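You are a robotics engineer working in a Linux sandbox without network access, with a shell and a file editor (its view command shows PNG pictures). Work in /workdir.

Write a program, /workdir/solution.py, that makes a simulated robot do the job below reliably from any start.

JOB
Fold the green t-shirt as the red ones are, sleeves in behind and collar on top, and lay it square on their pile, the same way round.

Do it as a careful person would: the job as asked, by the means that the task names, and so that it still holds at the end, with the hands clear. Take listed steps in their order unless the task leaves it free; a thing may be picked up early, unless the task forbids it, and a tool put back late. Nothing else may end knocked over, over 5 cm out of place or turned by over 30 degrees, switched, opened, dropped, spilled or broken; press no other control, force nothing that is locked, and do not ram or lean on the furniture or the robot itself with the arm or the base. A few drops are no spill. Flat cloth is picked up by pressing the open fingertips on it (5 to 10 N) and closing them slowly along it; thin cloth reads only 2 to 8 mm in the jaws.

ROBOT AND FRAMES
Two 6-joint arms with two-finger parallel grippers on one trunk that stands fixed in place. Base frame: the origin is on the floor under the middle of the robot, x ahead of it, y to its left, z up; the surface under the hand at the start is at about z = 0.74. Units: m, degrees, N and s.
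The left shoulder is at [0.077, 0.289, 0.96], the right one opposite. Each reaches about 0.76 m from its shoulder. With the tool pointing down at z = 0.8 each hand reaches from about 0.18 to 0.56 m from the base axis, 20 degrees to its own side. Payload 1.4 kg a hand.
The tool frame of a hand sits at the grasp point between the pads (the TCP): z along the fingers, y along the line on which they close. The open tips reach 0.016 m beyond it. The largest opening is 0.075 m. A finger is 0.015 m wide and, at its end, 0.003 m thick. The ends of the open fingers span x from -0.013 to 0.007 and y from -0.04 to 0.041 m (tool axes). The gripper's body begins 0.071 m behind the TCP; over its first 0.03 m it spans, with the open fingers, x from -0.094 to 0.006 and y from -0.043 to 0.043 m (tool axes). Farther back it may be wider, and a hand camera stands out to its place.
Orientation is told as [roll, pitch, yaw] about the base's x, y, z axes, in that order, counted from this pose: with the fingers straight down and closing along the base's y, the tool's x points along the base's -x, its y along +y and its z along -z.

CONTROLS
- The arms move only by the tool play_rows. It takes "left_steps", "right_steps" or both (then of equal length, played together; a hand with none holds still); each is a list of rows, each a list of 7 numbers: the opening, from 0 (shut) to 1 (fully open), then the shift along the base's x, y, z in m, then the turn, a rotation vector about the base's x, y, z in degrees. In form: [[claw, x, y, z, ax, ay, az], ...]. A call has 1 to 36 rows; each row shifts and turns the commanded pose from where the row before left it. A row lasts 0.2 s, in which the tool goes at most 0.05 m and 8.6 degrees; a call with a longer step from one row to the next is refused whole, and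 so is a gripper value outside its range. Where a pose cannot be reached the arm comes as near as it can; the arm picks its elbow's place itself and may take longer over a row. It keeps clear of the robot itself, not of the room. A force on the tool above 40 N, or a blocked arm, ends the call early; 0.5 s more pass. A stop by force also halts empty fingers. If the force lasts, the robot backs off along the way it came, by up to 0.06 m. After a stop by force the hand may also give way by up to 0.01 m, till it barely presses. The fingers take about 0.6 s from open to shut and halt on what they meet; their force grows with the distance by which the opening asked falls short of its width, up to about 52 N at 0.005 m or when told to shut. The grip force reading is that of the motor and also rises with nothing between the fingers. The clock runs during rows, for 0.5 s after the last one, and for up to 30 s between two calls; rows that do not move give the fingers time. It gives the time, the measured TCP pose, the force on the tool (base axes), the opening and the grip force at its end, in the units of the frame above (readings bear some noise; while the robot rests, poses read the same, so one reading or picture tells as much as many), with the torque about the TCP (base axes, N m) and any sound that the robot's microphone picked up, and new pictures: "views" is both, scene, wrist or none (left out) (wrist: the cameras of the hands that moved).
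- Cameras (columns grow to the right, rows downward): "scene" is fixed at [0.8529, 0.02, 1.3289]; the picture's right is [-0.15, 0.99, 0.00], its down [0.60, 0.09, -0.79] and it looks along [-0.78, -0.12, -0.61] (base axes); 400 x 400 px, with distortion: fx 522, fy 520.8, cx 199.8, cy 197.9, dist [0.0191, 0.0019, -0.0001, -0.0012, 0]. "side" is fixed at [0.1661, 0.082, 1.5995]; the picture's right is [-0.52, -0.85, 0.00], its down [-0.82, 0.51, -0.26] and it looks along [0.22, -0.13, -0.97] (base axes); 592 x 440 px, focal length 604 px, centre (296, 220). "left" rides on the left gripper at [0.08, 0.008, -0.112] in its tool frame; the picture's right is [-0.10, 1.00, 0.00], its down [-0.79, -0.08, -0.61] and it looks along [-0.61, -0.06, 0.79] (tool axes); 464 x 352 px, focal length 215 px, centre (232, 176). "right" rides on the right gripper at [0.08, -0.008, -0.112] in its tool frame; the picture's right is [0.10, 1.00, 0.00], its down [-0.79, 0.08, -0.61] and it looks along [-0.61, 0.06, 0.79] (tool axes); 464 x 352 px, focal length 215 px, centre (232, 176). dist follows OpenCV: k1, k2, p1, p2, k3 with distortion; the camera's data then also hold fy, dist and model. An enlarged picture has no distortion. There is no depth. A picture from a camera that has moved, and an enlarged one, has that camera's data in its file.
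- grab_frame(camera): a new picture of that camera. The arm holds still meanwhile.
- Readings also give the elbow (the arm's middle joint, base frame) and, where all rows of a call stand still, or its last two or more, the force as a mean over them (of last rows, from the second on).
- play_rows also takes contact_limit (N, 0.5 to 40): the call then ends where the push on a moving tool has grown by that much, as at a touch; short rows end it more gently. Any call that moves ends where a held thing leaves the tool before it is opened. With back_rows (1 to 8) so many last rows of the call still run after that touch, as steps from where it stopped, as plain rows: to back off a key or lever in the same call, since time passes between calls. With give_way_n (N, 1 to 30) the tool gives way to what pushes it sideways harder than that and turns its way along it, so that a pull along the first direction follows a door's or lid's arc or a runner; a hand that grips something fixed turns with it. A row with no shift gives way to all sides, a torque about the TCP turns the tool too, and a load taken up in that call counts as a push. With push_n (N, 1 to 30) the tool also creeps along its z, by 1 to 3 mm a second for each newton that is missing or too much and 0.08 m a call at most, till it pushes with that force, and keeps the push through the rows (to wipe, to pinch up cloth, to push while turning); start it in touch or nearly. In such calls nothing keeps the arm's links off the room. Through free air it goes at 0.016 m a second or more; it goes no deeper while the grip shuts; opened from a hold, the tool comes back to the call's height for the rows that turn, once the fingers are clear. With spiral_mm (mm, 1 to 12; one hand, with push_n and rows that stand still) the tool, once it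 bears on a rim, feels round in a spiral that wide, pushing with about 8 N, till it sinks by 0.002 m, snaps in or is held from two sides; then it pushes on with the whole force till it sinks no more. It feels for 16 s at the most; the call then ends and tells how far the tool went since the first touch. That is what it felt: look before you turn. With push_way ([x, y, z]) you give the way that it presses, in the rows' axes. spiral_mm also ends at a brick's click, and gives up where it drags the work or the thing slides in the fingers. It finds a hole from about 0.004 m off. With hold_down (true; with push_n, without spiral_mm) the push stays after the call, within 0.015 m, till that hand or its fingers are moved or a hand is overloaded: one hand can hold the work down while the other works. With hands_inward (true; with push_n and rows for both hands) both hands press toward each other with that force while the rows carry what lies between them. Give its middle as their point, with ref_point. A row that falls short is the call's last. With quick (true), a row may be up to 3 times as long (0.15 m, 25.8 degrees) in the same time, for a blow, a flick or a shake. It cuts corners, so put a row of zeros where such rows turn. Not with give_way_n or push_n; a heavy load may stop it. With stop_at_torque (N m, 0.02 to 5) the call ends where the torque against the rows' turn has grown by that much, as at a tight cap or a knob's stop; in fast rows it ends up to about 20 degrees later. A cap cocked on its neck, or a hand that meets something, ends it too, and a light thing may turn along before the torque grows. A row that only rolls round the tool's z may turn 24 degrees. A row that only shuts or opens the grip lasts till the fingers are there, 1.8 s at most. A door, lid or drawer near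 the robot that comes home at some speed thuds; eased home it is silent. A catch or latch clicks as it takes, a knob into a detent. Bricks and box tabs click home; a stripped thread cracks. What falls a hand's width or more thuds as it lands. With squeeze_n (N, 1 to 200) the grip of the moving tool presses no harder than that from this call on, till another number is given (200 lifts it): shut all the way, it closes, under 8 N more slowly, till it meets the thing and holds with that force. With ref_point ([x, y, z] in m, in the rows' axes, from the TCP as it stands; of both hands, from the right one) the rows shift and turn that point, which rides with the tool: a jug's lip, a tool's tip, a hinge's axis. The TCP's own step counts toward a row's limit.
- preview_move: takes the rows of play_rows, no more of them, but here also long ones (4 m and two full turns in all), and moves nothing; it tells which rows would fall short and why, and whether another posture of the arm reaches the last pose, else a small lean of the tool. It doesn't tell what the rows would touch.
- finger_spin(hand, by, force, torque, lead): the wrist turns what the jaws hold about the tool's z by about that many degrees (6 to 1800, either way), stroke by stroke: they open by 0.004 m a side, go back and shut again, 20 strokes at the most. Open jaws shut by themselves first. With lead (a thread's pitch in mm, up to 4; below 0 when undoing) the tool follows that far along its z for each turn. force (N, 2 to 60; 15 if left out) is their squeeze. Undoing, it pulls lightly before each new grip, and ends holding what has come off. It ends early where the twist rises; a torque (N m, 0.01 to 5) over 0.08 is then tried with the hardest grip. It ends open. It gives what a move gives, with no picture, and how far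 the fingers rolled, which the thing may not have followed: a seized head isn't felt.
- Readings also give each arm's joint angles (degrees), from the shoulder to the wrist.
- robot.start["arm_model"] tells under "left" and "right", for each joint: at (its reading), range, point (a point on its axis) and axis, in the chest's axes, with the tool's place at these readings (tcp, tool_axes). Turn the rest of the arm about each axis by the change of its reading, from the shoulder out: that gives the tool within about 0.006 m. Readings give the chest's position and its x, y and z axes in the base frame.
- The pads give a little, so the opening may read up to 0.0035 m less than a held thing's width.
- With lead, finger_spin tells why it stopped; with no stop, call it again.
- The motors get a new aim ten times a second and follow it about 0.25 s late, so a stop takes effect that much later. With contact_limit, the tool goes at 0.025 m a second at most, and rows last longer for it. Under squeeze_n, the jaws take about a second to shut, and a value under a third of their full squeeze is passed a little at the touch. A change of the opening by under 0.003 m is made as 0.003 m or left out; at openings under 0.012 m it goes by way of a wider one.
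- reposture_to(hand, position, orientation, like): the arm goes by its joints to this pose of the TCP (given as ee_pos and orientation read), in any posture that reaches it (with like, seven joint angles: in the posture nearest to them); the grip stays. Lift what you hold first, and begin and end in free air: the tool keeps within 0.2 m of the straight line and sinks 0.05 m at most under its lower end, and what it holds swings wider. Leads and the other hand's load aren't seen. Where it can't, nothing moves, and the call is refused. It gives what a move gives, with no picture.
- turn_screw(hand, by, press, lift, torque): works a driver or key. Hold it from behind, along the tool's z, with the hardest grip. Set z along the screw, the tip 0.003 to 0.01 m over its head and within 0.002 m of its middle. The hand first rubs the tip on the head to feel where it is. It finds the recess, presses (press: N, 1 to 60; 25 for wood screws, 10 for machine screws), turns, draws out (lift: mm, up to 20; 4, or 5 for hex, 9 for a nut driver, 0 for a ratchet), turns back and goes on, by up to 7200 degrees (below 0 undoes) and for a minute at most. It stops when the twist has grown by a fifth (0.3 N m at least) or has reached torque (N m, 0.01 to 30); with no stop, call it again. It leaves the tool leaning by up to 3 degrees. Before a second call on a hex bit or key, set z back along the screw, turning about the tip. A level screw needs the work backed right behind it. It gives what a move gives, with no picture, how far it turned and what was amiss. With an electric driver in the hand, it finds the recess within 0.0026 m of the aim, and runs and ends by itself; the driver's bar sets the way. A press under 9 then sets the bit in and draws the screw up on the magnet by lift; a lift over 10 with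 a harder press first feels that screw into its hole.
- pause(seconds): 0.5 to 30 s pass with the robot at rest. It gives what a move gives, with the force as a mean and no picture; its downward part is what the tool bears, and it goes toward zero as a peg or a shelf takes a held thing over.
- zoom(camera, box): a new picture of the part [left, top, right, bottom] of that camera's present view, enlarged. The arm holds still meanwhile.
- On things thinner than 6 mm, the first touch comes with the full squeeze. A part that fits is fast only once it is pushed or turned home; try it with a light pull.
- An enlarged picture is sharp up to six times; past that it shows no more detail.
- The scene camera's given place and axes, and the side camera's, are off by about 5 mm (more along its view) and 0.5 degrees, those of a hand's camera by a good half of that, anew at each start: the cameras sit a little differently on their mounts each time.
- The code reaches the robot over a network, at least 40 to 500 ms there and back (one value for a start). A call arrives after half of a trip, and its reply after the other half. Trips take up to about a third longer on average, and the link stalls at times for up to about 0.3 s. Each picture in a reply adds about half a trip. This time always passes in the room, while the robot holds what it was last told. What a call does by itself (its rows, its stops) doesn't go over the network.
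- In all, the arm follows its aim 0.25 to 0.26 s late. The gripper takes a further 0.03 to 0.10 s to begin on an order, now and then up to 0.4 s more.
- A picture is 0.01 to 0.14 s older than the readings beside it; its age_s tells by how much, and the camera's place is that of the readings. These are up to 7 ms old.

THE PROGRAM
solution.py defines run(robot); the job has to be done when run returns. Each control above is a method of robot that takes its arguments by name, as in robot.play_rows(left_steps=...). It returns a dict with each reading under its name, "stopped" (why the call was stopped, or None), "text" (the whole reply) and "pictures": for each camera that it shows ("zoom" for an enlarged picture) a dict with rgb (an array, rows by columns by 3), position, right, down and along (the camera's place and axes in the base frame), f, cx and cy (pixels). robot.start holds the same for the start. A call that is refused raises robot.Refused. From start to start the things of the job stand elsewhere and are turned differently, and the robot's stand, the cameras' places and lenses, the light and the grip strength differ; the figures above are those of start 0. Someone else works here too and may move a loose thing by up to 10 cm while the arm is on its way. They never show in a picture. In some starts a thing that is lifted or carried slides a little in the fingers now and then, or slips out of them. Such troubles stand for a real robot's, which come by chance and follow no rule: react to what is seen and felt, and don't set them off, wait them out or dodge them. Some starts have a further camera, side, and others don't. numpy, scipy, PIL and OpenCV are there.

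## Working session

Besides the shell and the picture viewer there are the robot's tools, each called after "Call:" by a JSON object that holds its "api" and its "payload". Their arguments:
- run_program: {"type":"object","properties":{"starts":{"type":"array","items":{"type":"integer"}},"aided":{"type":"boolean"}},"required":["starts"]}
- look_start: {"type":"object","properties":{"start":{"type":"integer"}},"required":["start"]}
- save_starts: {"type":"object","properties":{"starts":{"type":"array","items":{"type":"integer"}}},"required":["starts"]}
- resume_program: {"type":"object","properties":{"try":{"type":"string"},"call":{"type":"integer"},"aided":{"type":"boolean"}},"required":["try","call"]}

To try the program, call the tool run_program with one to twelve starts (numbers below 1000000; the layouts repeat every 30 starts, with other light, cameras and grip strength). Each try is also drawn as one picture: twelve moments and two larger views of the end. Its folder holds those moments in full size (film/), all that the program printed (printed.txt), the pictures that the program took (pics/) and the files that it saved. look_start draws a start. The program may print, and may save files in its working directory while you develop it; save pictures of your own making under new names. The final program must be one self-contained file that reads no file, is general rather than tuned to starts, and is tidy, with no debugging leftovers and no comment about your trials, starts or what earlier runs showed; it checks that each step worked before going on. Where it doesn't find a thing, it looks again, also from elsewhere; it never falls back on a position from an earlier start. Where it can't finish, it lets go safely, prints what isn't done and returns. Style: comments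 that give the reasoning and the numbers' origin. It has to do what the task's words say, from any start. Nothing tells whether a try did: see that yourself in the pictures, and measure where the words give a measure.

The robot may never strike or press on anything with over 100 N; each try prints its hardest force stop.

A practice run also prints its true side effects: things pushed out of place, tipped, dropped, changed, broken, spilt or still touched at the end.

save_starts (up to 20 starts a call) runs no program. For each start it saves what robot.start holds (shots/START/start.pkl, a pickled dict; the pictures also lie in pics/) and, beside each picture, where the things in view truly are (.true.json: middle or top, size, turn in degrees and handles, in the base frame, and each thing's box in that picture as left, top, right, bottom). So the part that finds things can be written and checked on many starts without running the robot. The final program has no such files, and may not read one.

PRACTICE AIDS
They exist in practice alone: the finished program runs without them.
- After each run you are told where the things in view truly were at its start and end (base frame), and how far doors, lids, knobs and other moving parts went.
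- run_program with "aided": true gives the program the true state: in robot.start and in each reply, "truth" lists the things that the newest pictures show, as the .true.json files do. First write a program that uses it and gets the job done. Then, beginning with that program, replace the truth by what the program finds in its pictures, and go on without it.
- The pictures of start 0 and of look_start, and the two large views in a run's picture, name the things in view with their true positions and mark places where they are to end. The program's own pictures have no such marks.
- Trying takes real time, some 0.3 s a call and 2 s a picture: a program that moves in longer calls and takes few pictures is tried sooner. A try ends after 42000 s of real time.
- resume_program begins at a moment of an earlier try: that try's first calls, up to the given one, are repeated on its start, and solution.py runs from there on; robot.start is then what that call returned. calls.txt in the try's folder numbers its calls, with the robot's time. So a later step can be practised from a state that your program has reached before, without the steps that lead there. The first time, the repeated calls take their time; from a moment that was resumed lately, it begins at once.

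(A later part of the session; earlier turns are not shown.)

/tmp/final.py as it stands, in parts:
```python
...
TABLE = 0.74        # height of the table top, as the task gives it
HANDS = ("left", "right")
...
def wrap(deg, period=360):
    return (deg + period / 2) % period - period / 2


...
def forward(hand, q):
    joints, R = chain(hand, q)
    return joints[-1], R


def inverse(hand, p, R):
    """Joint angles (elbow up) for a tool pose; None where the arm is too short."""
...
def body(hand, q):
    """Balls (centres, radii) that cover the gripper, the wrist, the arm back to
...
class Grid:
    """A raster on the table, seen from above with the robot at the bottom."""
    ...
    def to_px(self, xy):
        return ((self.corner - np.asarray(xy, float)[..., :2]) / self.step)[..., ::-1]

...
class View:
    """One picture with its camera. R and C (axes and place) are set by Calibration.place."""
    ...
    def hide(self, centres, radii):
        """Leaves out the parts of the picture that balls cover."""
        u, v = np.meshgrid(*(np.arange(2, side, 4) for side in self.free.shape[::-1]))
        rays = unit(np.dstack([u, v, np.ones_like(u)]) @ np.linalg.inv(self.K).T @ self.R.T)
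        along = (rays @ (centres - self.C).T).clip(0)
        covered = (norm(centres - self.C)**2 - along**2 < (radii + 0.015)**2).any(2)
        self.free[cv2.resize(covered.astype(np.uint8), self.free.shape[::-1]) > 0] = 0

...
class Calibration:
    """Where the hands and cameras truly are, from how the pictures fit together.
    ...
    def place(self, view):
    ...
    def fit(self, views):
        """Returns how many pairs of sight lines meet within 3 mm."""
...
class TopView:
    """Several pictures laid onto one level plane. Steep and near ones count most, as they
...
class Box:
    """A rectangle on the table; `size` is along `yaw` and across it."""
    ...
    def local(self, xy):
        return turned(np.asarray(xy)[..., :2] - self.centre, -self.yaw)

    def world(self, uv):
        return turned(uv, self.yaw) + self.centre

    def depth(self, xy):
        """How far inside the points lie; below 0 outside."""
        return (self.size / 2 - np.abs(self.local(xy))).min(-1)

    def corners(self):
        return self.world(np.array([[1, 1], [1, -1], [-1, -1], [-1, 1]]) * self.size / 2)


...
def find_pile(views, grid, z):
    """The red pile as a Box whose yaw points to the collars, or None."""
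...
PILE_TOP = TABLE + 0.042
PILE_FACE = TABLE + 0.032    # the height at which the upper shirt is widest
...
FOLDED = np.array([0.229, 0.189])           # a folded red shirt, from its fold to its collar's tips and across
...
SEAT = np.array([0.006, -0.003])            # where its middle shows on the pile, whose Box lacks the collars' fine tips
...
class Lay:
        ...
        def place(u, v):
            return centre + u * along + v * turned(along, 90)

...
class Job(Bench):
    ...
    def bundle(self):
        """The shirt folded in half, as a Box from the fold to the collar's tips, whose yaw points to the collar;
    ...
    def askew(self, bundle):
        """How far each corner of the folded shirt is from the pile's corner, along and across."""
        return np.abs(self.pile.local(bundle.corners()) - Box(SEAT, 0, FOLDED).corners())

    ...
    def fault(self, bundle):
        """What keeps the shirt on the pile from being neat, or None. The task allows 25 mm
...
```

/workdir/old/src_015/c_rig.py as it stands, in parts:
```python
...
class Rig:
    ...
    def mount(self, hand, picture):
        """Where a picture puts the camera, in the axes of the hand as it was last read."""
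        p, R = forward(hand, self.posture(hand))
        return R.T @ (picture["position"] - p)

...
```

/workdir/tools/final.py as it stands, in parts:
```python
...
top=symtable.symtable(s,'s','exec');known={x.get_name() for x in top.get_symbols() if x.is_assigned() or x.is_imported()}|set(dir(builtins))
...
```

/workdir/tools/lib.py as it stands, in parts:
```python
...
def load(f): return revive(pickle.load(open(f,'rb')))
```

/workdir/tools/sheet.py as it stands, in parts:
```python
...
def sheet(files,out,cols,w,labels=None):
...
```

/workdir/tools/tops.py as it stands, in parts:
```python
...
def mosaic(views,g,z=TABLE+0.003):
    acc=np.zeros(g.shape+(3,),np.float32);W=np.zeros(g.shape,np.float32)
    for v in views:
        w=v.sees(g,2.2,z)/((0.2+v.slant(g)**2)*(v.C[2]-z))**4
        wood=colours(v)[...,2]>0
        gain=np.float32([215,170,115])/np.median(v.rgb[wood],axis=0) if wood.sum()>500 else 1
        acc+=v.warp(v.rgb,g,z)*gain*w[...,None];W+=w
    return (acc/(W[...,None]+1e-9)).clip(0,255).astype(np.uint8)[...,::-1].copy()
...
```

View /workdir/v/a.png

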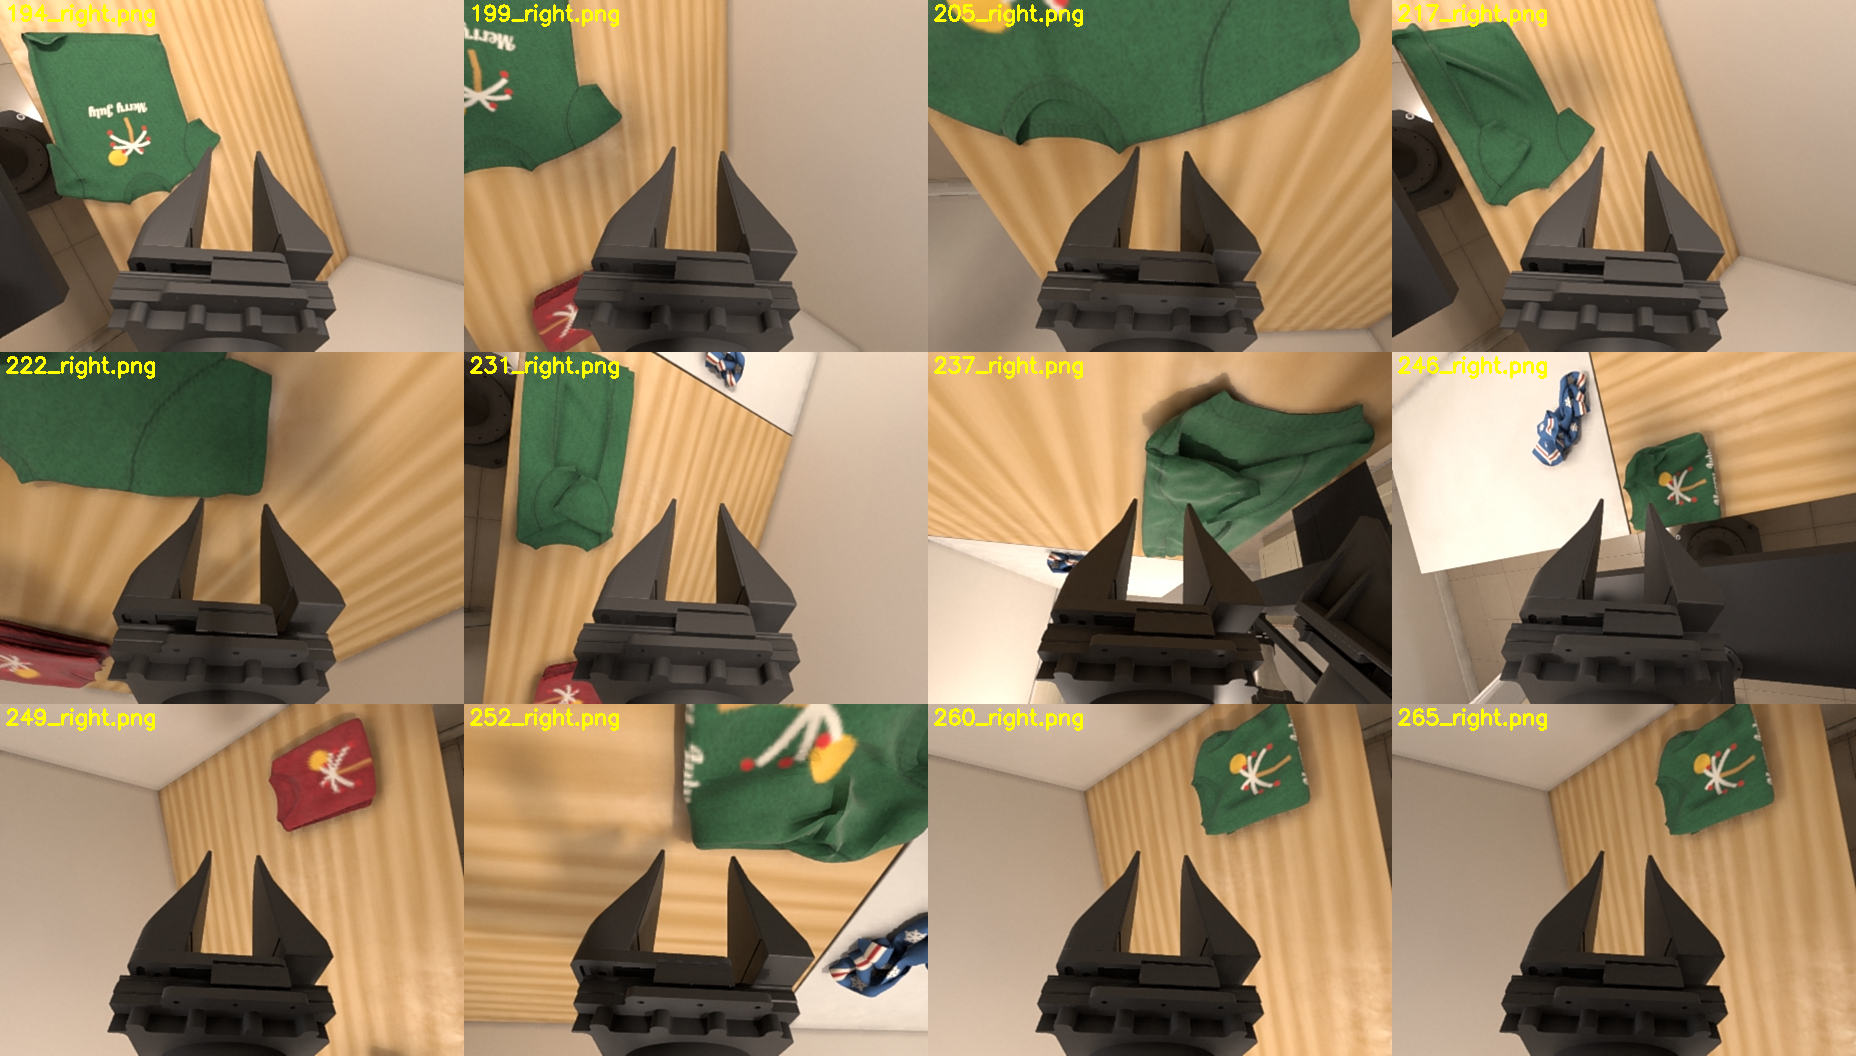

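View /workdir/v/b.png

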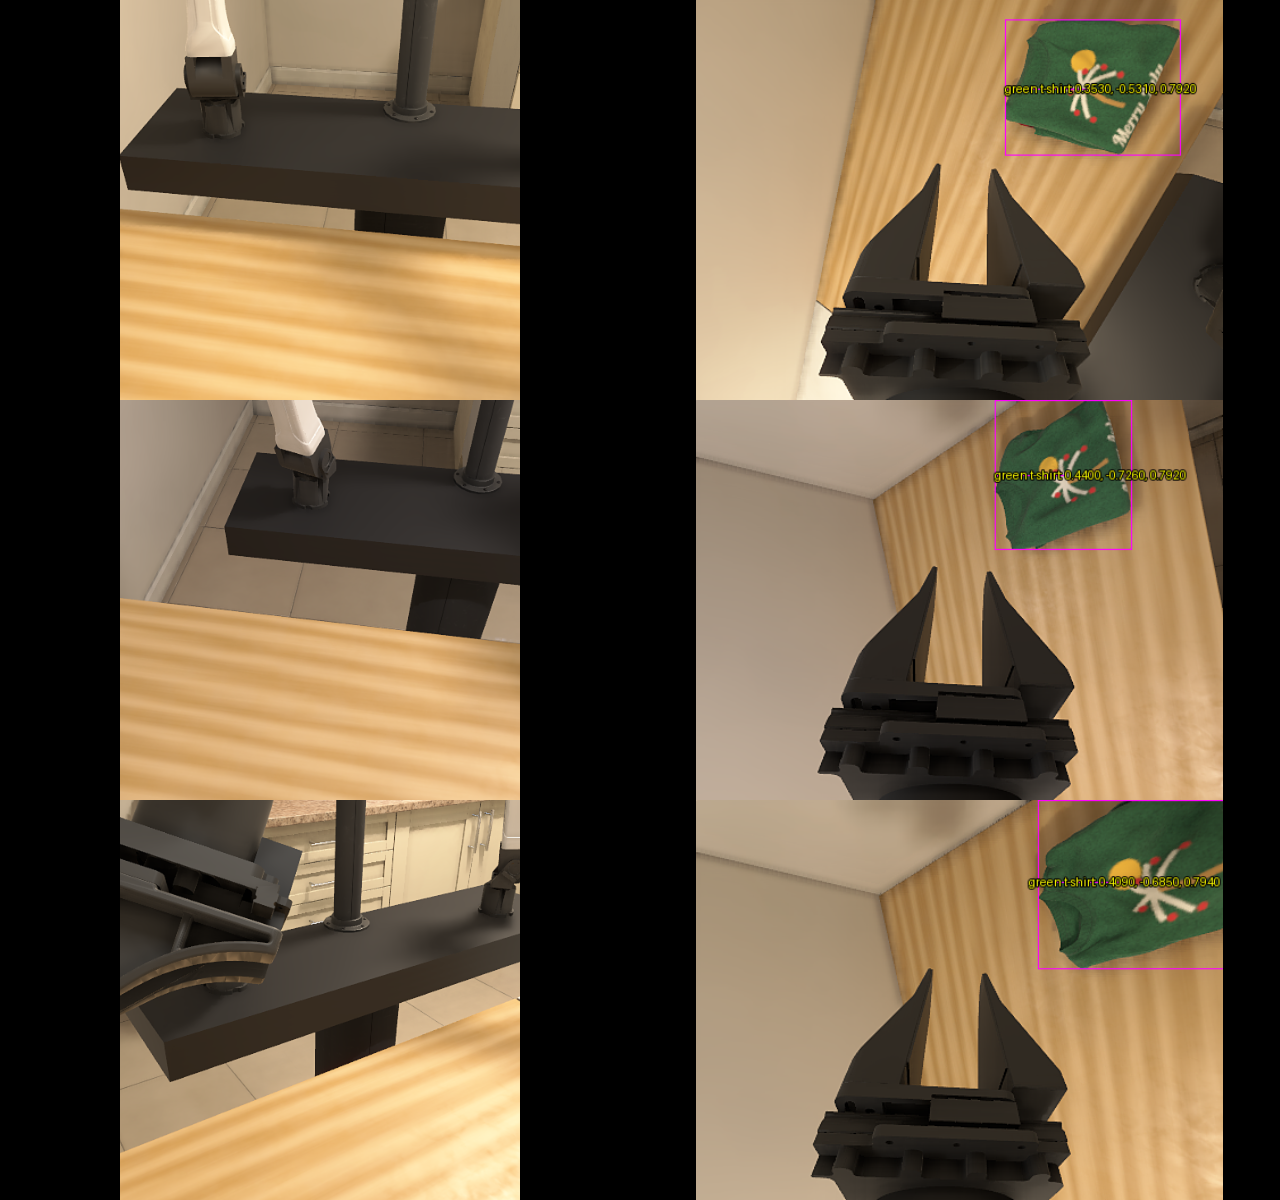

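```bash
cd /workdir; sed -n 1,60p src/d_see.py; cat tools/tops.py; python3 -c "
import json;print(json.load(open('/workdir/runs/033_start327/pics/265_right.json')))"; grep -n "class View" -A75 src/b_cal.py
```

```text
# ---------------------------------------------------------------- seeing

def disc(radius):
    return cv2.getStructuringElement(cv2.MORPH_ELLIPSE, (2 * round(radius) + 1,) * 2)


def colours(view):
    """Green cloth, red cloth, wood and white print. The bounds lie midway between the
    log green/red of red cloth (-0.9), of wood (-0.25) and of green cloth (0.4)."""
    green_red, green_blue, light = chroma(view.rgb)
    green = (green_red > 0.05) & (green_blue > 0.16)
    red = (green_red < -0.58) & (green_blue < 0.25)
    wood = (green_red > -0.55) & (green_red <= 0.05) & (green_blue > 0.24) & (light > 3.6)
    white = (green_red > -0.3) & (green_blue < 0.16) & (light > 4.6)
    return np.dstack([green, red, wood, white]).astype(np.float32)


def patch(mask, grid, gap):
    """The largest piece of a mask, with gaps and holes (the print) closed."""
    mask = cv2.morphologyEx(mask.astype(np.uint8), cv2.MORPH_OPEN, disc(1))
    mask = cv2.morphologyEx(mask, cv2.MORPH_CLOSE, disc(gap / 2 / grid.step))
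    contours, _ = cv2.findContours(mask, cv2.RETR_EXTERNAL, cv2.CHAIN_APPROX_NONE)
    if not contours:
        return mask > 0, np.zeros((0, 2))
    contour = max(contours, key=cv2.contourArea)
    return cv2.fillPoly(np.zeros_like(mask), [contour], 1) > 0, grid.to_xy(contour[:, 0])


def even_outline(outline, step=0.005):
    """An outline smoothed and in even steps, with its outward normals."""
    closed = np.vstack([outline, outline[:1]])
    along = np.r_[0, np.cumsum(norm(np.diff(closed, axis=0)))]
    stops = np.arange(0, along[-1], step)
    points = gaussian_filter1d(np.c_[[np.interp(stops, along, x) for x in closed.T]].T, 0.8, axis=0, mode="wrap")
    normals = turned(unit(np.roll(points, -2, 0) - np.roll(points, 2, 0)), 90)
    return points, normals * np.sign(((points - points.mean(0)) * normals).sum())


class TopView:
    """Several pictures laid onto one level plane. Steep and near ones count most, as they
    misplace raised cloth least. Colours that are none of the known ones don't count."""

    def __init__(self, views, grid, z=TABLE + 0.003, slant=1.7):
        self.views, self.grid, self.z = views, grid, z
        votes, total = np.zeros(grid.shape + (4,), np.float32), np.zeros(grid.shape, np.float32)
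        for view in views:
            weight = view.sees(grid, slant, z) / ((0.2 + view.slant(grid)**2) * (view.C[2] - z))**2
            votes += view.warp(colours(view), grid, z) * weight[..., None]
            total += weight
        known = votes[..., :3].sum(2)
        self.seen = total > 0
        self.green, self.red, self.wood = np.moveaxis(votes[..., :3] > 0.5 * known[..., None] + 1e-6, -1, 0)
        self.white = votes[..., 3] > 0.5 * total + 1e-6
        amid = cv2.morphologyEx(self.green.astype(np.uint8), cv2.MORPH_CLOSE, disc(0.03 / grid.step)) > 0
        # Round the thick edge of the folded shirt the print runs out of sight, and leaves wide gaps.
        self.shirt, self.outline = patch(self.green | self.white & amid, grid, 0.045 if z > TABLE + 0.01 else 0.008)
        self.area = self.shirt.sum() * grid.step**2
        self.printed = (cv2.erode(self.shirt.astype(np.uint8), disc(0.012 / grid.step)) > 0) & (self.white | self.wood)
# usage: tops.py out cols width glob...  : top-view mosaics of trace files with outline and truth
exec(open('/workdir/tools/lib.py').read())
def mosaic(views,g,z=TABLE+0.003):
    acc=np.zeros(g.shape+(3,),np.float32);W=np.zeros(g.shape,np.float32)
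    for v in views:
        w=v.sees(g,2.2,z)/((0.2+v.slant(g)**2)*(v.C[2]-z))**4
        wood=colours(v)[...,2]>0
        gain=np.float32([215,170,115])/np.median(v.rgb[wood],axis=0) if wood.sum()>500 else 1
        acc+=v.warp(v.rgb,g,z)*gain*w[...,None];W+=w
    return (acc/(W[...,None]+1e-9)).clip(0,255).astype(np.uint8)[...,::-1].copy()
def draw(f,centre=None,half=(0.3,0.36),step=0.0018):
    d=load(f);views=d['views']
    o=d.get('outline')
    if centre is None: centre=(o.max(0)+o.min(0))/2 if o is not None and len(o) else (0.42,0)
    g=Grid(centre,half,step);im=mosaic(views,g,d.get('z',TABLE+0.003));P=lambda p:tuple(np.round(g.to_px(p)).astype(int).tolist())
    for x in np.arange(0,1,0.1):
        for y in np.arange(-1,1,0.1): cv2.circle(im,P([x,y]),2 if abs(y)<1e-6 and abs(x-.4)<1e-6 else 1,(60,60,60),-1)
    if o is not None and len(o): cv2.polylines(im,[np.round(g.to_px(o)).astype(np.int32)],True,(255,255,0),1)
    t=d.get('truth')
    if t:
        for k,p in enumerate(t['own_corners']): cv2.circle(im,P(p),4,(0,0,255) if k<2 else (255,0,0),2)
        cv2.circle(im,P(t['neck']),4,(255,0,255),2)
    for h,p in d.get('tips',{}).items():
        if p[2]<0.95: cv2.drawMarker(im,P(p),(0,255,255),0,10,2)
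    for poly in d.get('lines',[]): cv2.polylines(im,[np.round(g.to_px(poly)).astype(np.int32)],False,(0,255,255),1)
    for p in d.get('marks',[]): cv2.drawMarker(im,P(p),(255,255,255),1,8,1)
    return im
if __name__=='__main__':
    fs=[f for a in sys.argv[4:] for f in sorted(glob.glob(a))]
    sheet([draw(f) for f in fs],sys.argv[1],int(sys.argv[2]),int(sys.argv[3]),[f.split('start')[1].replace('tr_','')[:-4] for f in fs])
{'position': [0.3402, -0.5528, 1.3179], 'right': [-0.7496, 0.185, -0.6355], 'down': [0.1404, 0.9828, 0.1206], 'along': [0.6468, 0.0012, -0.7626], 'f': 214.6, 'cx': 232.0, 'cy': 176.0, 'age_s': 0.087}
29:class View:
30-    """One picture with its camera. R and C (axes and place) are set by Calibration.place."""
31-
32-    # Outline of the half open gripper in its own camera's picture, with some 8 px to spare.
33-    GRIPPER = np.array([[196, 140], [268, 140], [325, 225], [372, 255], [385, 352], [80, 352], [92, 255], [140, 225]])
34-
35-    def __init__(self, camera, picture, q=None):
36-        self.camera, self.q, self.rgb = camera, q, picture["rgb"]
37-        self.K = np.array([[picture["f"], 0, picture["cx"] - 0.5],
38-                           [0, picture.get("fy", picture["f"]), picture["cy"] - 0.5], [0, 0, 1]])
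39-        if "dist" in picture:
40-            self.rgb = cv2.undistort(self.rgb, self.K, np.array(picture["dist"], float))
41-        self.R = self.read_R = np.array([picture["right"], picture["down"], picture["along"]]).T
42-        self.C = self.read_C = np.array(picture["position"])
43-        self.free = np.full(self.rgb.shape[:2], 255, np.uint8)
44-        if q is not None:
45-            cv2.fillPoly(self.free, [self.GRIPPER], 0)
46-
47-    def hide(self, centres, radii):
48-        """Leaves out the parts of the picture that balls cover."""
49-        u, v = np.meshgrid(*(np.arange(2, side, 4) for side in self.free.shape[::-1]))
50-        rays = unit(np.dstack([u, v, np.ones_like(u)]) @ np.linalg.inv(self.K).T @ self.R.T)
51-        along = (rays @ (centres - self.C).T).clip(0)
52-        covered = (norm(centres - self.C)**2 - along**2 < (radii + 0.015)**2).any(2)
53-        self.free[cv2.resize(covered.astype(np.uint8), self.free.shape[::-1]) > 0] = 0
54-
55-    def warp(self, image, grid, z=TABLE):
56-        """The image laid onto the level plane at height z."""
57-        x, y = grid.corner - self.C[:2]
58-        A = np.array([[0, -grid.step, x], [-grid.step, 0, y], [0, 0, z - self.C[2]]])
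59-        return cv2.warpPerspective(image, self.K @ self.R.T @ A, grid.shape[::-1],
60-                                   flags=cv2.INTER_LINEAR | cv2.WARP_INVERSE_MAP)
61-
62-    def slant(self, grid):
63-        """Tangent of the angle between each cell's line of sight and the vertical."""
64-        return np.hypot(grid.xy[..., 0] - self.C[0], grid.xy[..., 1] - self.C[1]) / (self.C[2] - TABLE)
65-
66-    def sees(self, grid, slant, z=TABLE):
67-        ahead = (grid.xy - self.C[:2]) @ self.R[:2, 2] + (z - self.C[2]) * self.R[2, 2] > 0
68-        return ahead & (self.warp(self.free, grid, z) > 250) & (self.slant(grid) < slant)
69-
70-    def rays(self, xy):
71-        """Directions to points on the table, in the camera's axes."""
72-        return unit((np.c_[xy, np.full(len(xy), TABLE)] - self.C) @ self.R)
73-
74-    def project(self, points):
75-        h = (np.asarray(points) - self.C) @ self.R @ self.K.T
76-        return h[..., :2] / h[..., 2:]
77-
78-
79-def chroma(rgb):
80-    """Log green/red and green/blue, which shade leaves alone, and log brightness."""
81-    r, g, b = np.moveaxis(np.log(cv2.GaussianBlur(rgb, (0, 0), 0.7).astype(np.float32) + 3), -1, 0)
82-    return g - r, g - b, g
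83-
84-
85-def stir(before, after):
86-    """By about how many pixels the edges above the gripper have moved between two of a hand's pictures."""
87-    a, b = (cv2.GaussianBlur(np.log(rgb[:140, :, 0] + np.float32(20)), (0, 0), 2) for rgb in (before, after))
88-    slope = np.hypot(*np.gradient(a))
89-    edges = slope >= np.percentile(slope, 97)
90-    return np.abs(b - a - np.median(b - a))[edges].mean() / (slope[edges].mean() + 0.002)
91-
92-
93-# ---------------------------------------------------------------- calibration
94-
95-class Calibration:
96-    """Where the hands and cameras truly are, from how the pictures fit together.
97-
98-    The joints read some degrees off, which is a few centimetres at the table.
99-    The unknowns x are found by Gauss-Newton steps so that lines of sight to
100-    the same feature meet and the wood's grain lies on the table's plane.
101-    """
102-
103-    # Expected spread of the unknowns (degrees, m), after the task's figures.
104-    # Each arm: six joint offsets, its camera's turn and shift, its own shift.
```

Call:
{"api": "save_starts", "payload": {"starts": [321,322,323,324,325,326,327,328,329,330,331]}}

```text
shots/321: start.pkl, pics/000_scene.true.json, pics/000_right.true.json, pics/000_left.true.json, pics/000_side.true.json
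shots/322: start.pkl, pics/000_scene.true.json, pics/000_right.true.json, pics/000_left.true.json, pics/000_side.true.json
shots/323: start.pkl, pics/000_scene.true.json, pics/000_right.true.json, pics/000_left.true.json, pics/000_side.true.json
shots/324: start.pkl, pics/000_scene.true.json, pics/000_right.true.json, pics/000_left.true.json, pics/000_side.true.json
shots/325: start.pkl, pics/000_scene.true.json, pics/000_right.true.json, pics/000_left.true.json, pics/000_side.true.json
shots/326: start.pkl, pics/000_scene.true.json, pics/000_right.true.json, pics/000_left.true.json, pics/000_side.true.json
shots/327: start.pkl, pics/000_scene.true.json, pics/000_right.true.json, pics/000_left.true.json, pics/000_side.true.json
shots/328: start.pkl, pics/000_scene.true.json, pics/000_right.true.json, pics/000_left.true.json, pics/000_side.true.json
shots/329: start.pkl, pics/000_scene.true.json, pics/000_right.true.json, pics/000_left.true.json, pics/000_side.true.json
shots/330: start.pkl, pics/000_scene.true.json, pics/000_right.true.json, pics/000_left.true.json, pics/000_side.true.json
shots/331: start.pkl, pics/000_scene.true.json, pics/000_right.true.json, pics/000_left.true.json, pics/000_side.true.json
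```

```bash
cd /workdir; sed -n 93,246p src/b_cal.py; cat tools/lib.py; ls runs/033_start327/pics | grep png | sort -n | head -100 | tr '\n' ' '
```

```text
# ---------------------------------------------------------------- calibration

class Calibration:
    """Where the hands and cameras truly are, from how the pictures fit together.

    The joints read some degrees off, which is a few centimetres at the table.
    The unknowns x are found by Gauss-Newton steps so that lines of sight to
    the same feature meet and the wood's grain lies on the table's plane.
    """

    # Expected spread of the unknowns (degrees, m), after the task's figures.
    # Each arm: six joint offsets, its camera's turn and shift, its own shift.
    ARM = [0.8, 1, 1, 2.5, 1.5, 3] + [0.35] * 3 + [0.002] * 3 + [0.006] * 3
    FIXED = [0.5] * 3 + [0.005] * 3
    SPREAD = np.array(ARM * 2 + FIXED * 2 + [0.4] * 4)
    FIRST = {"left": 0, "right": 15, "scene": 30, "side": 36}
    SAG = 0.5                                   # degrees a joint gives at full stretch, to begin with
    HOME = np.array([30, 35, 85, 60, 90, 30])   # a posture in the middle of the work

    def __init__(self):
        self.x = np.zeros(len(self.SPREAD))

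    def offset(self, hand, q):
        """What has to be added to the joints' readings."""
        first = self.FIRST[hand]
        return self.x[first:first + 6] + np.r_[0, self.SAG + self.x[42:], 0] * lever(hand, q)

    def shift(self, hand):
        """The arm's shift as a whole. The TCP reads nearly right in mid-work whatever
        the joints' offsets are, so the shift is expected to make up for them there."""
        first = self.FIRST[hand]
        drift = forward(hand, self.HOME + self.x[first:first + 6])[0] - forward(hand, self.HOME)[0]
        return self.x[first + 12:first + 15] - drift

    def place(self, view):
        first = self.FIRST[view.camera] + (0 if view.q is None else 6)
        turn = Rotation.from_rotvec(self.x[first:first + 3], degrees=True).as_matrix()
        move = self.x[first + 3:first + 6]
        if view.q is None:
            view.R, view.C = turn @ view.read_R, view.read_C + move
        else:
            p0, R0 = forward(view.camera, view.q)
            p, R = forward(view.camera, view.q + self.offset(view.camera, view.q))
            view.R = R @ turn @ R0.T @ view.read_R
            view.C = p + self.shift(view.camera) + R @ (R0.T @ (view.read_C - p0) + move)
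        return view

    def jacobian(self, view):
        """The camera's turn and shift for one spread of each unknown."""
        x, first = self.x.copy(), self.FIRST[view.camera]
        R, C = self.place(view).R, view.C
        J = np.zeros((6, len(x)))
        for k in range(first, first + 6) if view.q is None else [*range(first, first + 15), 42, 43, 44, 45]:
            self.x = x.copy()
            self.x[k] += 0.01 * self.SPREAD[k]
            D = self.place(view).R @ R.T
            J[:, k] = np.r_[D[2, 1], D[0, 2], D[1, 0], view.C - C] / 0.01
        self.x = x
        self.place(view)
        return J

    def fit(self, views):
        """Returns how many pairs of sight lines meet within 3 mm."""
        matches = match_features([self.place(view) for view in views])
        for step, slack in enumerate([0.01, 0.006, 0.004, 0.003, 0.002, 0.002] + [0.0015] * 4):
            J = np.array([self.jacobian(view) for view in views])
            H, g, gaps = sight_line_terms(views, J, matches, slack)
            if step >= 7:   # the grain repeats every few cm, so it only helps from close by
                H, g = (a + b for a, b in zip((H, g), grain_terms(views, J)))
            self.x = self.x - np.linalg.solve(H + np.eye(len(g)), g + self.x / self.SPREAD) * self.SPREAD
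        for view in views:
            self.place(view)
        return int((np.abs(gaps) < 0.003).sum())


def match_features(views):
    """Rows of (view, view, ray, ray) for features seen twice. They are described in
    the top view, where they keep their size and turn from picture to picture."""
    grid = Grid((0.45, 0), (0.55, 0.9), 0.002)
    sift = cv2.SIFT_create(contrastThreshold=0.006, edgeThreshold=12)
    found = []
    for index, view in enumerate(views):
        seen = cv2.erode(view.sees(grid, 1.5).astype(np.uint8), np.ones((15, 15)))
        x, y, w, h = cv2.boundingRect(seen)
        if min(w, h) < 30:
            continue
        grey = np.log(view.warp(view.rgb, grid)[y:y + h, x:x + w].mean(2, dtype=np.float32) + 8)
        grey = cv2.GaussianBlur(grey, (0, 0), 1) - cv2.blur(grey, (61, 61))
        grey = (grey * 150 + 128).clip(0, 255).astype(np.uint8)
        upright = {key.pt: cv2.KeyPoint(*key.pt, key.size, 0, key.response, key.octave)
                   for key in sift.detect(grey, seen[y:y + h, x:x + w])}
        if len(upright) >= 5:
            keys, looks = sift.compute(grey, list(upright.values()))
            found.append((index, grid.to_xy(np.array([key.pt for key in keys]) + (x, y)), looks))
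    rows = [np.zeros((0, 8))]
    for (i, a, looks_a), (j, b, looks_b) in itertools.combinations(found, 2):
        unlike = np.sqrt(np.abs((looks_a**2).sum(1)[:, None] + (looks_b**2).sum(1) - 2 * looks_a @ looks_b.T))
        unlike[norm(a[:, None] - b) > 0.08] = 600       # farther apart than the readings can err
        partner = unlike.argmin(1)
        best, second = np.partition(unlike, 1, axis=1)[:, :2].T
        good = (best < 0.78 * second) & (best < 230) & (unlike.argmin(0)[partner] == np.arange(len(a)))
        if good.sum() >= 4:
            rows.append(np.c_[np.tile([i, j], (good.sum(), 1)),
                              views[i].rays(a[good]), views[j].rays(b[partner[good]])])
    return np.concatenate(rows)


def sight_line_terms(views, J, matches, slack):
    """Normal equations for the gaps between matched sight lines (Cauchy weights)."""
    R, C = np.array([v.R for v in views]), np.array([v.C for v in views])
    i, j = matches[:, :2].T.astype(int)
    a, b = np.einsum("nij,nj->ni", R[i], matches[:, 2:5]), np.einsum("nij,nj->ni", R[j], matches[:, 5:])
    sine, across, base = norm(np.cross(a, b)) + 1e-9, unit(np.cross(a, b)), C[j] - C[i]
    to_a = a * ((np.cross(base, b) * across).sum(1) / sine)[:, None]
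    to_b = b * ((np.cross(base, a) * across).sum(1) / sine)[:, None]
    gaps = (base * across).sum(1)
    slopes = (np.einsum("ni,nik->nk", np.c_[np.cross(to_b, across), across], J[j])
              - np.einsum("ni,nik->nk", np.c_[np.cross(to_a, across), across], J[i]))
    on_table = np.abs(C[i, 2] + to_a[:, 2] - TABLE - 0.03) < 0.07 + 5 * slack
    weight = (sine > 0.08) * on_table / (1 + (gaps / slack)**2) / 0.003**2
    return slopes.T @ (slopes * weight[:, None]), slopes.T @ (weight * gaps), gaps


def grain_terms(views, J):
    """Normal equations for how each view's wood grain differs from the mean of all."""
    grid = Grid((0.5, 0), (0.5, 0.9), 0.004)
    xy = grid.xy[::2, ::2].reshape(-1, 2)
    count, mean, samples = np.full((len(xy), 1), 1e-9), np.zeros((len(xy), 3)), []
    for view, J_view in zip(views, J):
        wood = view.sees(grid, 1.3) & (view.warp(colours(view)[..., 2], grid) > 0.98)
        cells = np.flatnonzero(cv2.erode(wood.astype(np.uint8), np.ones((13, 13)))[::2, ::2])
        if len(cells) < 100:
            continue
        grain = view.warp(np.log(view.rgb[..., 2] + np.float32(3)), grid)    # blue shows the grain best
        grain = cv2.GaussianBlur(grain, (0, 0), 1.3) - cv2.GaussianBlur(grain, (0, 0), 3.5)
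        grain = np.dstack([grain, *np.gradient(grain, -grid.step)])[::2, ::2].reshape(-1, 3)[cells]
        grain /= grain[:, 0].std()
        samples.append((view, J_view, cells, grain[:, 0]))
        count[cells] += 1
        mean[cells] += grain
    mean /= count
    slopes, mean_slopes = [], np.zeros((len(xy), J.shape[2]))
    for view, J_view, cells, _ in samples:
        sight, rise = np.c_[xy[cells], np.full(len(cells), TABLE)] - view.C, mean[cells, 1:]
        normal = np.c_[rise, -(rise * sight[:, :2]).sum(1) / sight[:, 2]]
        slopes.append(-np.c_[np.cross(sight, normal), normal] @ J_view)
        mean_slopes[cells] += slopes[-1] / count[cells]
    H, g = np.zeros((J.shape[2],) * 2), np.zeros(J.shape[2])
    for (_, _, cells, value), slope in zip(samples, slopes):
        miss, slope = value - mean[cells, 0], slope - mean_slopes[cells]
        weight = 0.3 / (1 + (miss / 0.5)**2)    # low, as neighbouring cells err together
        H += slope.T @ (slope * weight[:, None])
        g += slope.T @ (weight * miss)
    return H, g
import os,glob,pickle,sys
os.environ['OPENBLAS_NUM_THREADS']='1'
for _f in sorted(glob.glob('/workdir/src/*.py')): exec(compile(open(_f).read(),_f,'exec'))
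sys.path.insert(0,'/workdir/tools')
from sheet import sheet
np.set_printoptions(precision=3,suppress=True,linewidth=200)
def log(*a): print(*a)
def trace(*a,**k): pass
def revive(v):
        d={k:revive(x) for k,x in v.items()}
        if '__cls__' in d:
            c=globals().get(d.pop('__cls__'))
            if c is None: return d
            o=c.__new__(c);o.__dict__.update(d)
            if c is Grid: o.xy=o.to_xy(np.dstack(np.meshgrid(np.arange(o.shape[1]),np.arange(o.shape[0])))).astype(np.float32)
            return o
        return d
    if isinstance(v,list): return [revive(x) for x in v]
    return v
def load(f): return revive(pickle.load(open(f,'rb')))
000_left.png 000_right.png 000_scene.png 000_side.png 004_left.png 005_left.png 006_right.png 008_right.png 010_left.png 011_left.png 012_right.png 013_right.png 016_left.png 017_left.png 018_right.png 019_right.png 021_left.png 022_left.png 023_right.png 024_right.png 027_left.png 028_left.png 029_right.png 030_right.png 032_left.png 033_left.png 034_right.png 035_right.png 038_left.png 039_left.png 040_right.png 041_right.png 043_left.png 044_left.png 045_right.png 046_right.png 049_left.png 050_left.png 051_right.png 052_right.png 054_left.png 055_left.png 056_right.png 057_right.png 060_left.png 061_left.png 062_right.png 063_right.png 065_left.png 066_left.png 067_right.png 068_right.png 071_left.png 072_left.png 073_right.png 074_right.png 076_left.png 077_left.png 078_right.png 079_right.png 080_scene.png 081_side.png 084_left.png 085_left.png 086_right.png 087_right.png 100_left.png 101_left.png 102_right.png 103_right.png 106_right.png 107_right.png 114_left.png 115_left.png 117_left.png 118_left.png 121_left.png 122_left.png 133_left.png 134_left.png 135_right.png 136_right.png 139_left.png 140_left.png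 141_right.png 142_right.png 151_left.png 152_left.png 153_right.png 154_right.png 157_left.png 158_left.png 159_right.png 160_right.png 169_left.png 170_left.png 171_right.png 172_right.png 174_left.png 175_left.png 
```

```bash
cd /workdir; cat > tools/clean.py <<'E'
# calibrated views of a clean try (needs shots/START): looks(run,start) -> list of (number, [views])
exec(open('/workdir/tools/tops.py').read().split("if __name__")[0])
import json
def looks(run,s):
    d=f'/workdir/runs/{run}_start{s}/';st=pickle.load(open(f'/workdir/shots/{s}/start.pkl','rb'));mount={}
    for h in HANDS:
        p,R=forward(h,np.delete(st[h+'_joint angles'],2));c=st['pictures'][h]
        mount[h]=(R.T@(np.array(c['position'])-p),R.T@np.array([c['right'],c['down'],c['along']]).T)
    P=sorted((int(os.path.basename(f).split('_')[0]),os.path.basename(f).split('_')[1][:-4],f) for f in glob.glob(d+'pics/*.png'))
    P=[p for p in P if p[0]>0];groups=[]
    def view(cam,f):
        j=json.load(open(f[:-4]+'.json'));j['rgb']=cv2.imread(f)[...,::-1].copy();q=None
        if cam in HANDS:
            R=Rotation.from_matrix(np.array([j['right'],j['down'],j['along']]).T@mount[cam][1].T).as_matrix()
            q=inverse(cam,np.array(j['position'])-R@mount[cam][0],R)
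            if q is None: return None
        return View(cam,j,q)
    for n,cam,f in P:
        if groups and n-groups[-1][1]<=2 and (n-groups[-1][1]==1 or len(groups)<=14 and groups[-1][2].get('right') is None or len(groups)<=14 and cam=='right'): groups[-1][1]=n;groups[-1][2][cam]=f
        else: groups.append([n,n,{cam:f}])
    out=[(a,[v for v in (view(c,f) for c,f in g.items()) if v]) for a,b,g in groups]
    for _,vs in out:
        for v in vs:
            for w in vs:
                if w is not v and w.q is not None: v.hide(*body(w.camera,w.q))
    cal=Calibration();k=next(i for i,(_,vs) in enumerate(out) if any(v.q is None for v in vs))
    if os.path.exists(d+'cal.npy'): cal.x=np.load(d+'cal.npy')
    else:
        n=cal.fit([v for _,vs in out[:k+1] for v in vs]);np.save(d+'cal.npy',cal.x)
    for _,vs in out:
        for v in vs: cal.place(v)
    return out[k+1:]
E
cat > tools/cfin.py <<'E'
# usage: cfin.py RUN cols width starts...: calibrated end views of clean tries with the bare pile's outline, and the measures
exec(open('/workdir/tools/clean.py').read())
ims=[];names=[]
for s in sys.argv[4:]:
    L=looks(sys.argv[1],s);G=Grid((0.5,-0.4),(0.5,0.55),0.003);bare=None;ends=[]
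    for n,vs in L:
        vs=[v for v in vs if v.camera=='right' and v.C[2]>1.0]
        if not vs: continue
        p=find_pile(vs,G,PILE_FACE)
        if p is not None and abs(p.size[0]-.222)<.02 and abs(p.size[1]-.187)<.015 and TopView(vs,Grid(p.centre,.13,.003),PILE_FACE,2.5).area<.002:
            bare=find_pile(vs,Grid(p.centre,.28,.002),PILE_FACE);ends=[]
        elif bare is not None: ends.append((n,vs[0]))
    last=[]
    for n,v in ends[::-1]:
        t=TopView([v],Grid(bare.centre,.2,.003),PILE_TOP+.013)
        if last and (last[-1][0]-n>6): break
        last.append((n,v))
    views=[v for n,v in last]
    J=Job.__new__(Job);J.pile=bare;J.history=['pile'];J.top=top=TopView(views,Grid(bare.centre,.3,.003),PILE_TOP+.013);J.site=lambda:bare
    b=J.bundle();g=Grid(bare.centre,(0.17,0.16),0.0007)
    im=mosaic(views,g,PILE_TOP+.011);im=np.clip((im/255.)**0.75*270,0,255).astype(np.uint8)
    true=Box(bare.world(SEAT),bare.yaw,FOLDED)
    cv2.polylines(im,[np.round(g.to_px(true.corners())).astype(np.int32)],True,(255,0,255),1)
    if b is not None:
        cv2.polylines(im,[np.round(g.to_px(b.corners())).astype(np.int32)],True,(255,255,0),1)
        r=true.local(top.rim)
        print(s,[n for n,_ in last],'pile',bare.centre,round(bare.yaw,1),'| off',true.local(b.centre),round(wrap(b.yaw-bare.yaw),1),'size',b.size,'askew',J.askew(b).max().round(3),'out',-b.depth(top.rim).min().round(3),'past pile',np.r_[r.max(0),-r.min(0)]-np.tile(FOLDED/2,2),J.fault(b))
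    ims.append(im);names.append(s)
sheet(ims,'/workdir/v/a.png',int(sys.argv[2]),int(sys.argv[3]),names)
E
time python3 tools/cfin.py 033 4 470 321 322 323 324 325 326 327 328 329 330 331
```

```text
321 [235, 233] pile [ 0.405 -0.423] 0.0 | off [ 0.005 -0.003] 0.6 size [0.225 0.188] askew 0.008 out 0.005 past pile [-0.001  0.001 -0.005  0.007] None
322 [237] pile [ 0.358 -0.481] 1.2 | off [-0.002 -0.007] -4.1 size [0.216 0.194] askew 0.017 out 0.006 past pile [-0.01   0.002  0.001  0.011] None
323 [229] pile [ 0.408 -0.729] 1.2 | off [ 0.005 -0.013] -3.5 size [0.212 0.188] askew 0.02 out 0.004 past pile [-0.002 -0.005 -0.009  0.015] None
324 [249] pile [ 0.408 -0.43 ] 1.2 | off [-0.    -0.001] -2.8 size [0.225 0.196] askew 0.01 out 0.004 past pile [-0.001  0.005  0.002  0.01 ] None
325 [297, 294] pile [ 0.792 -0.159] 45.0 | off [-0.018  0.001] 12.7 size [0.22  0.193] askew 0.046 out 0.009 past pile [-0.014  0.014  0.022  0.029] isn't square on the pile
326 [289] pile [ 0.357 -0.529] 1.2 | off [0.011 0.001] 0.3 size [0.224 0.199] askew 0.014 out 0.008 past pile [ 0.006  0.011 -0.006  0.01 ] None
327 [262, 259] pile [ 0.45  -0.722] 1.2 | off [-0.006  0.003] 0.2 size [0.217 0.206] askew 0.012 out 0.009 past pile [-0.015  0.019  0.002  0.014] None
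328 [883, 880] pile [ 0.405 -0.672] 4.6 | off [ 0.01  -0.005] 2.2 size [0.222 0.199] askew 0.017 out 0.003 past pile [ 0.007  0.003 -0.008  0.014] None
329 [230] pile [ 0.404 -0.436] 2.2 | off [ 0.001 -0.01 ] -5.4 size [0.221 0.191] askew 0.021 out 0.006 past pile [ 0.001 -0.002  0.003  0.015] None
330 [253] pile [ 0.406 -0.432] 2.3 | off [-0.064 -0.046] 0.1 size [0.218 0.19 ] askew 0.069 out 0.005 past pile [-0.073 -0.04   0.059  0.049] isn't square on the pile
331 [241] pile [ 0.353 -0.481] 1.3 | off [-0.001  0.001] 0.5 size [0.22  0.191] askew 0.007 out 0.005 past pile [-0.006  0.006  0.001  0.004] None
real	1m0.469s
user	1m4.468s
sys	0m3.054s
```

View /workdir/v/a.png

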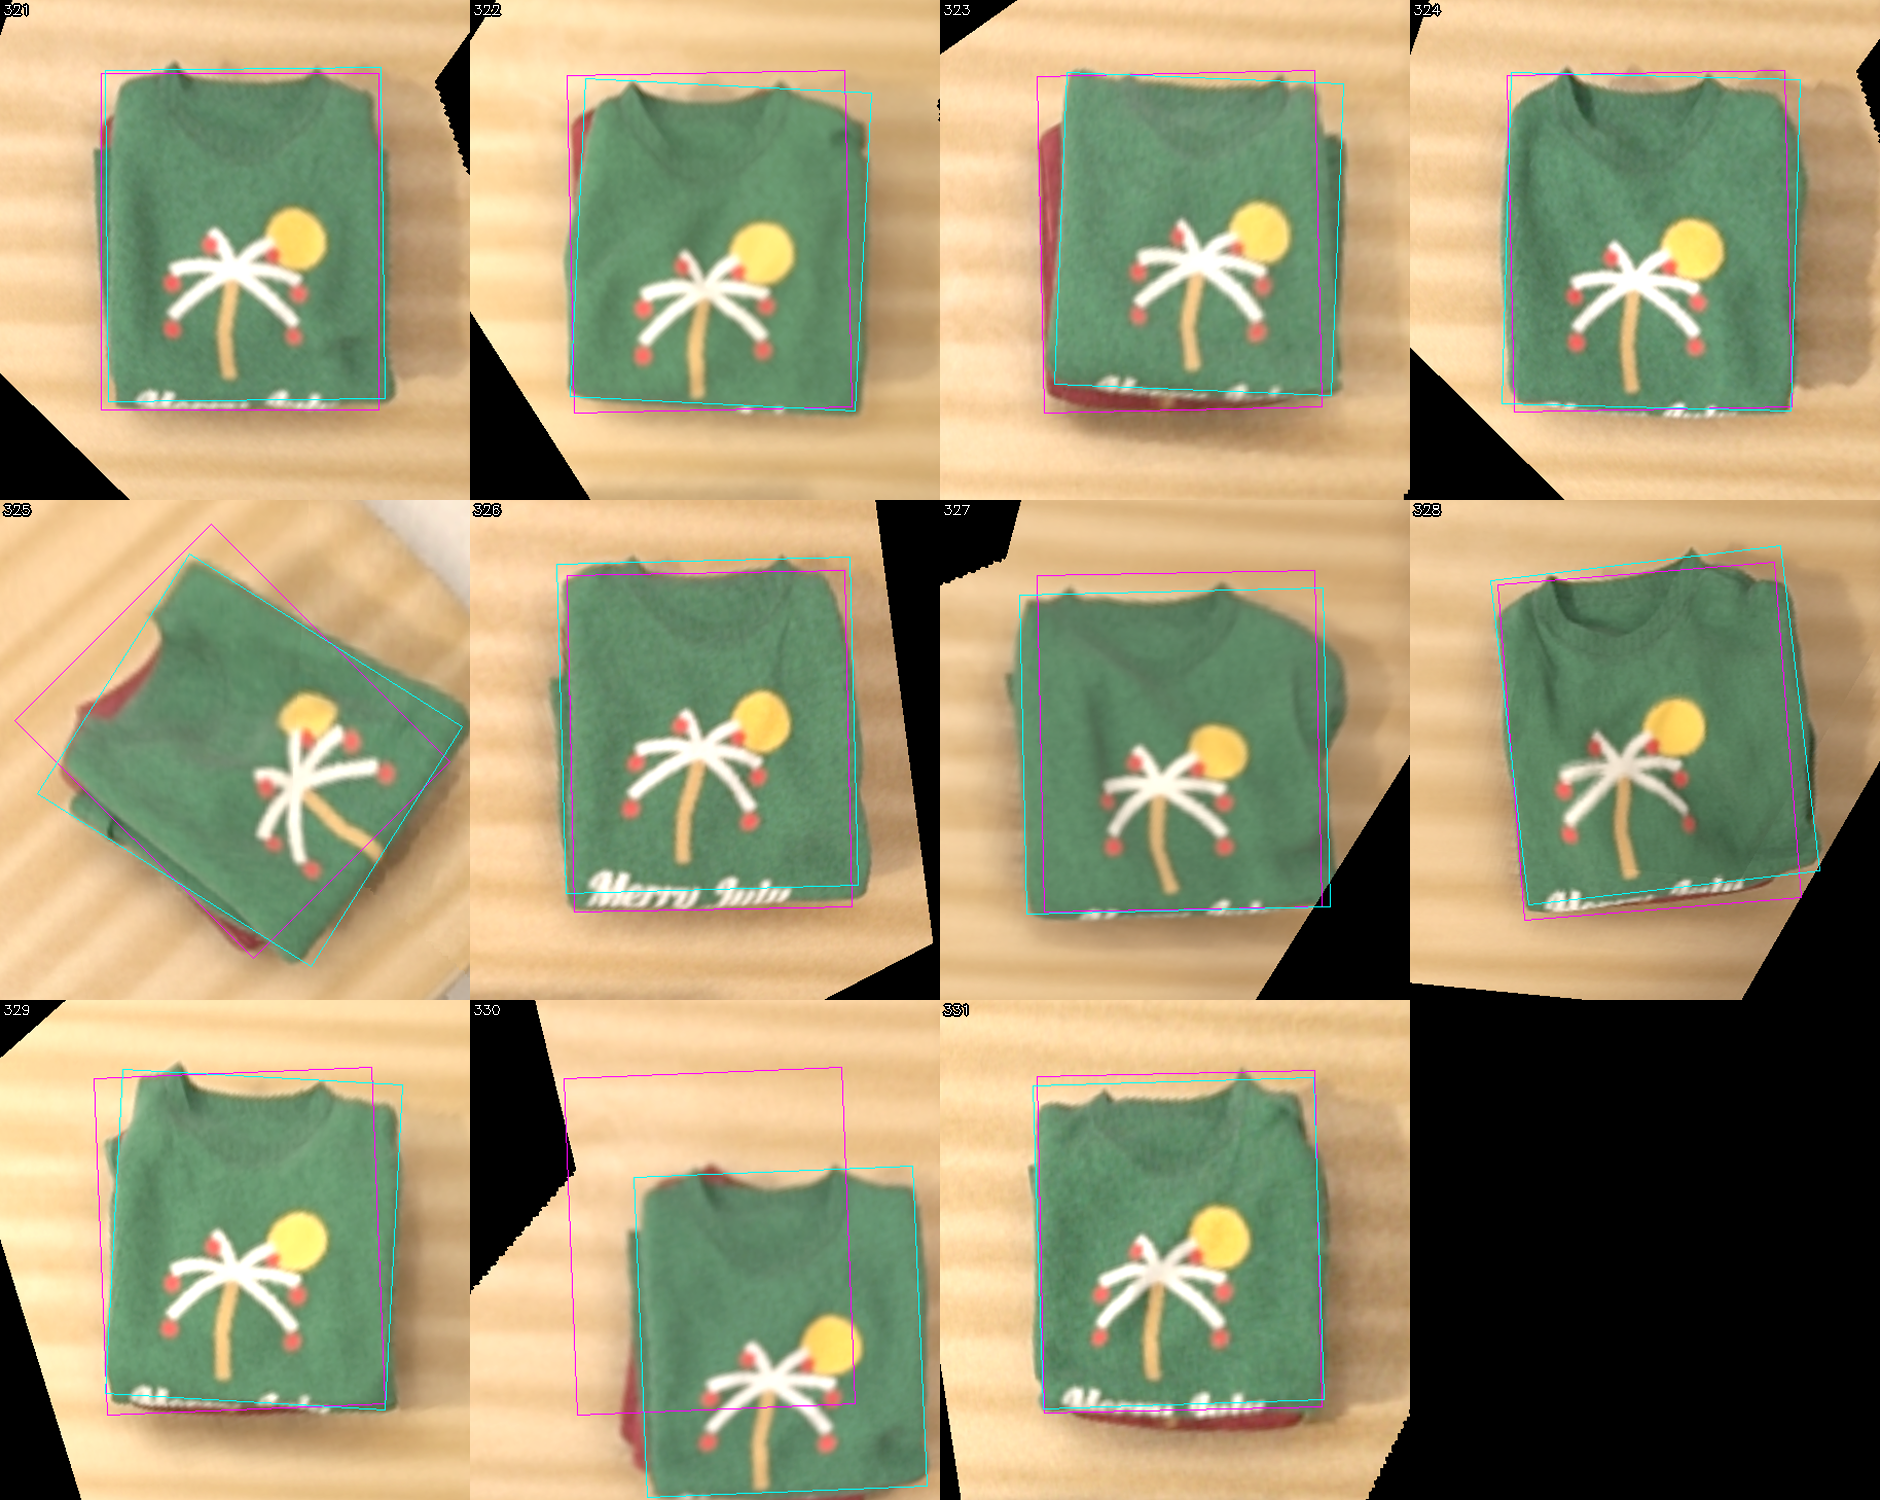

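```bash
cd /workdir
cat > tools/cseq2.py <<'E'
# usage: cseq2.py RUN start cols width [first last]: calibrated top views of each look in a clean run
exec(open('/workdir/tools/clean.py').read())
lo,hi=(int(x) for x in sys.argv[5:7]) if len(sys.argv)>6 else (0,9999)
C=eval(os.environ.get('C','(0.45,-0.25)'));H=eval(os.environ.get('HALF','(0.33,0.58)'));ims=[];names=[]
for n,vs in looks(sys.argv[1],sys.argv[2]):
    if not lo<=n<=hi or max(v.C[2] for v in vs)<1.0 and not os.environ.get('ALL'): continue
    G=Grid(C,H,0.002);im=mosaic(vs,G,float(os.environ.get('Z',TABLE+0.003)))
    for x in np.arange(0,1,0.1):
        for y in np.arange(-1,1,0.1): cv2.circle(im,tuple(np.round(G.to_px([x,y])).astype(int).tolist()),2 if abs(y)<1e-6 and abs(x-.4)<1e-6 else 1,(60,60,60),-1)
    ims.append(im);names.append(str(n))
print(len(ims));sheet(ims,'/workdir/v/a.png',int(sys.argv[3]),int(sys.argv[4]),names)
E
C="(0.45,-0.33)" HALF="(0.3,0.52)" python3 tools/cseq2.py 033 328 7 280
```

```text
84
```

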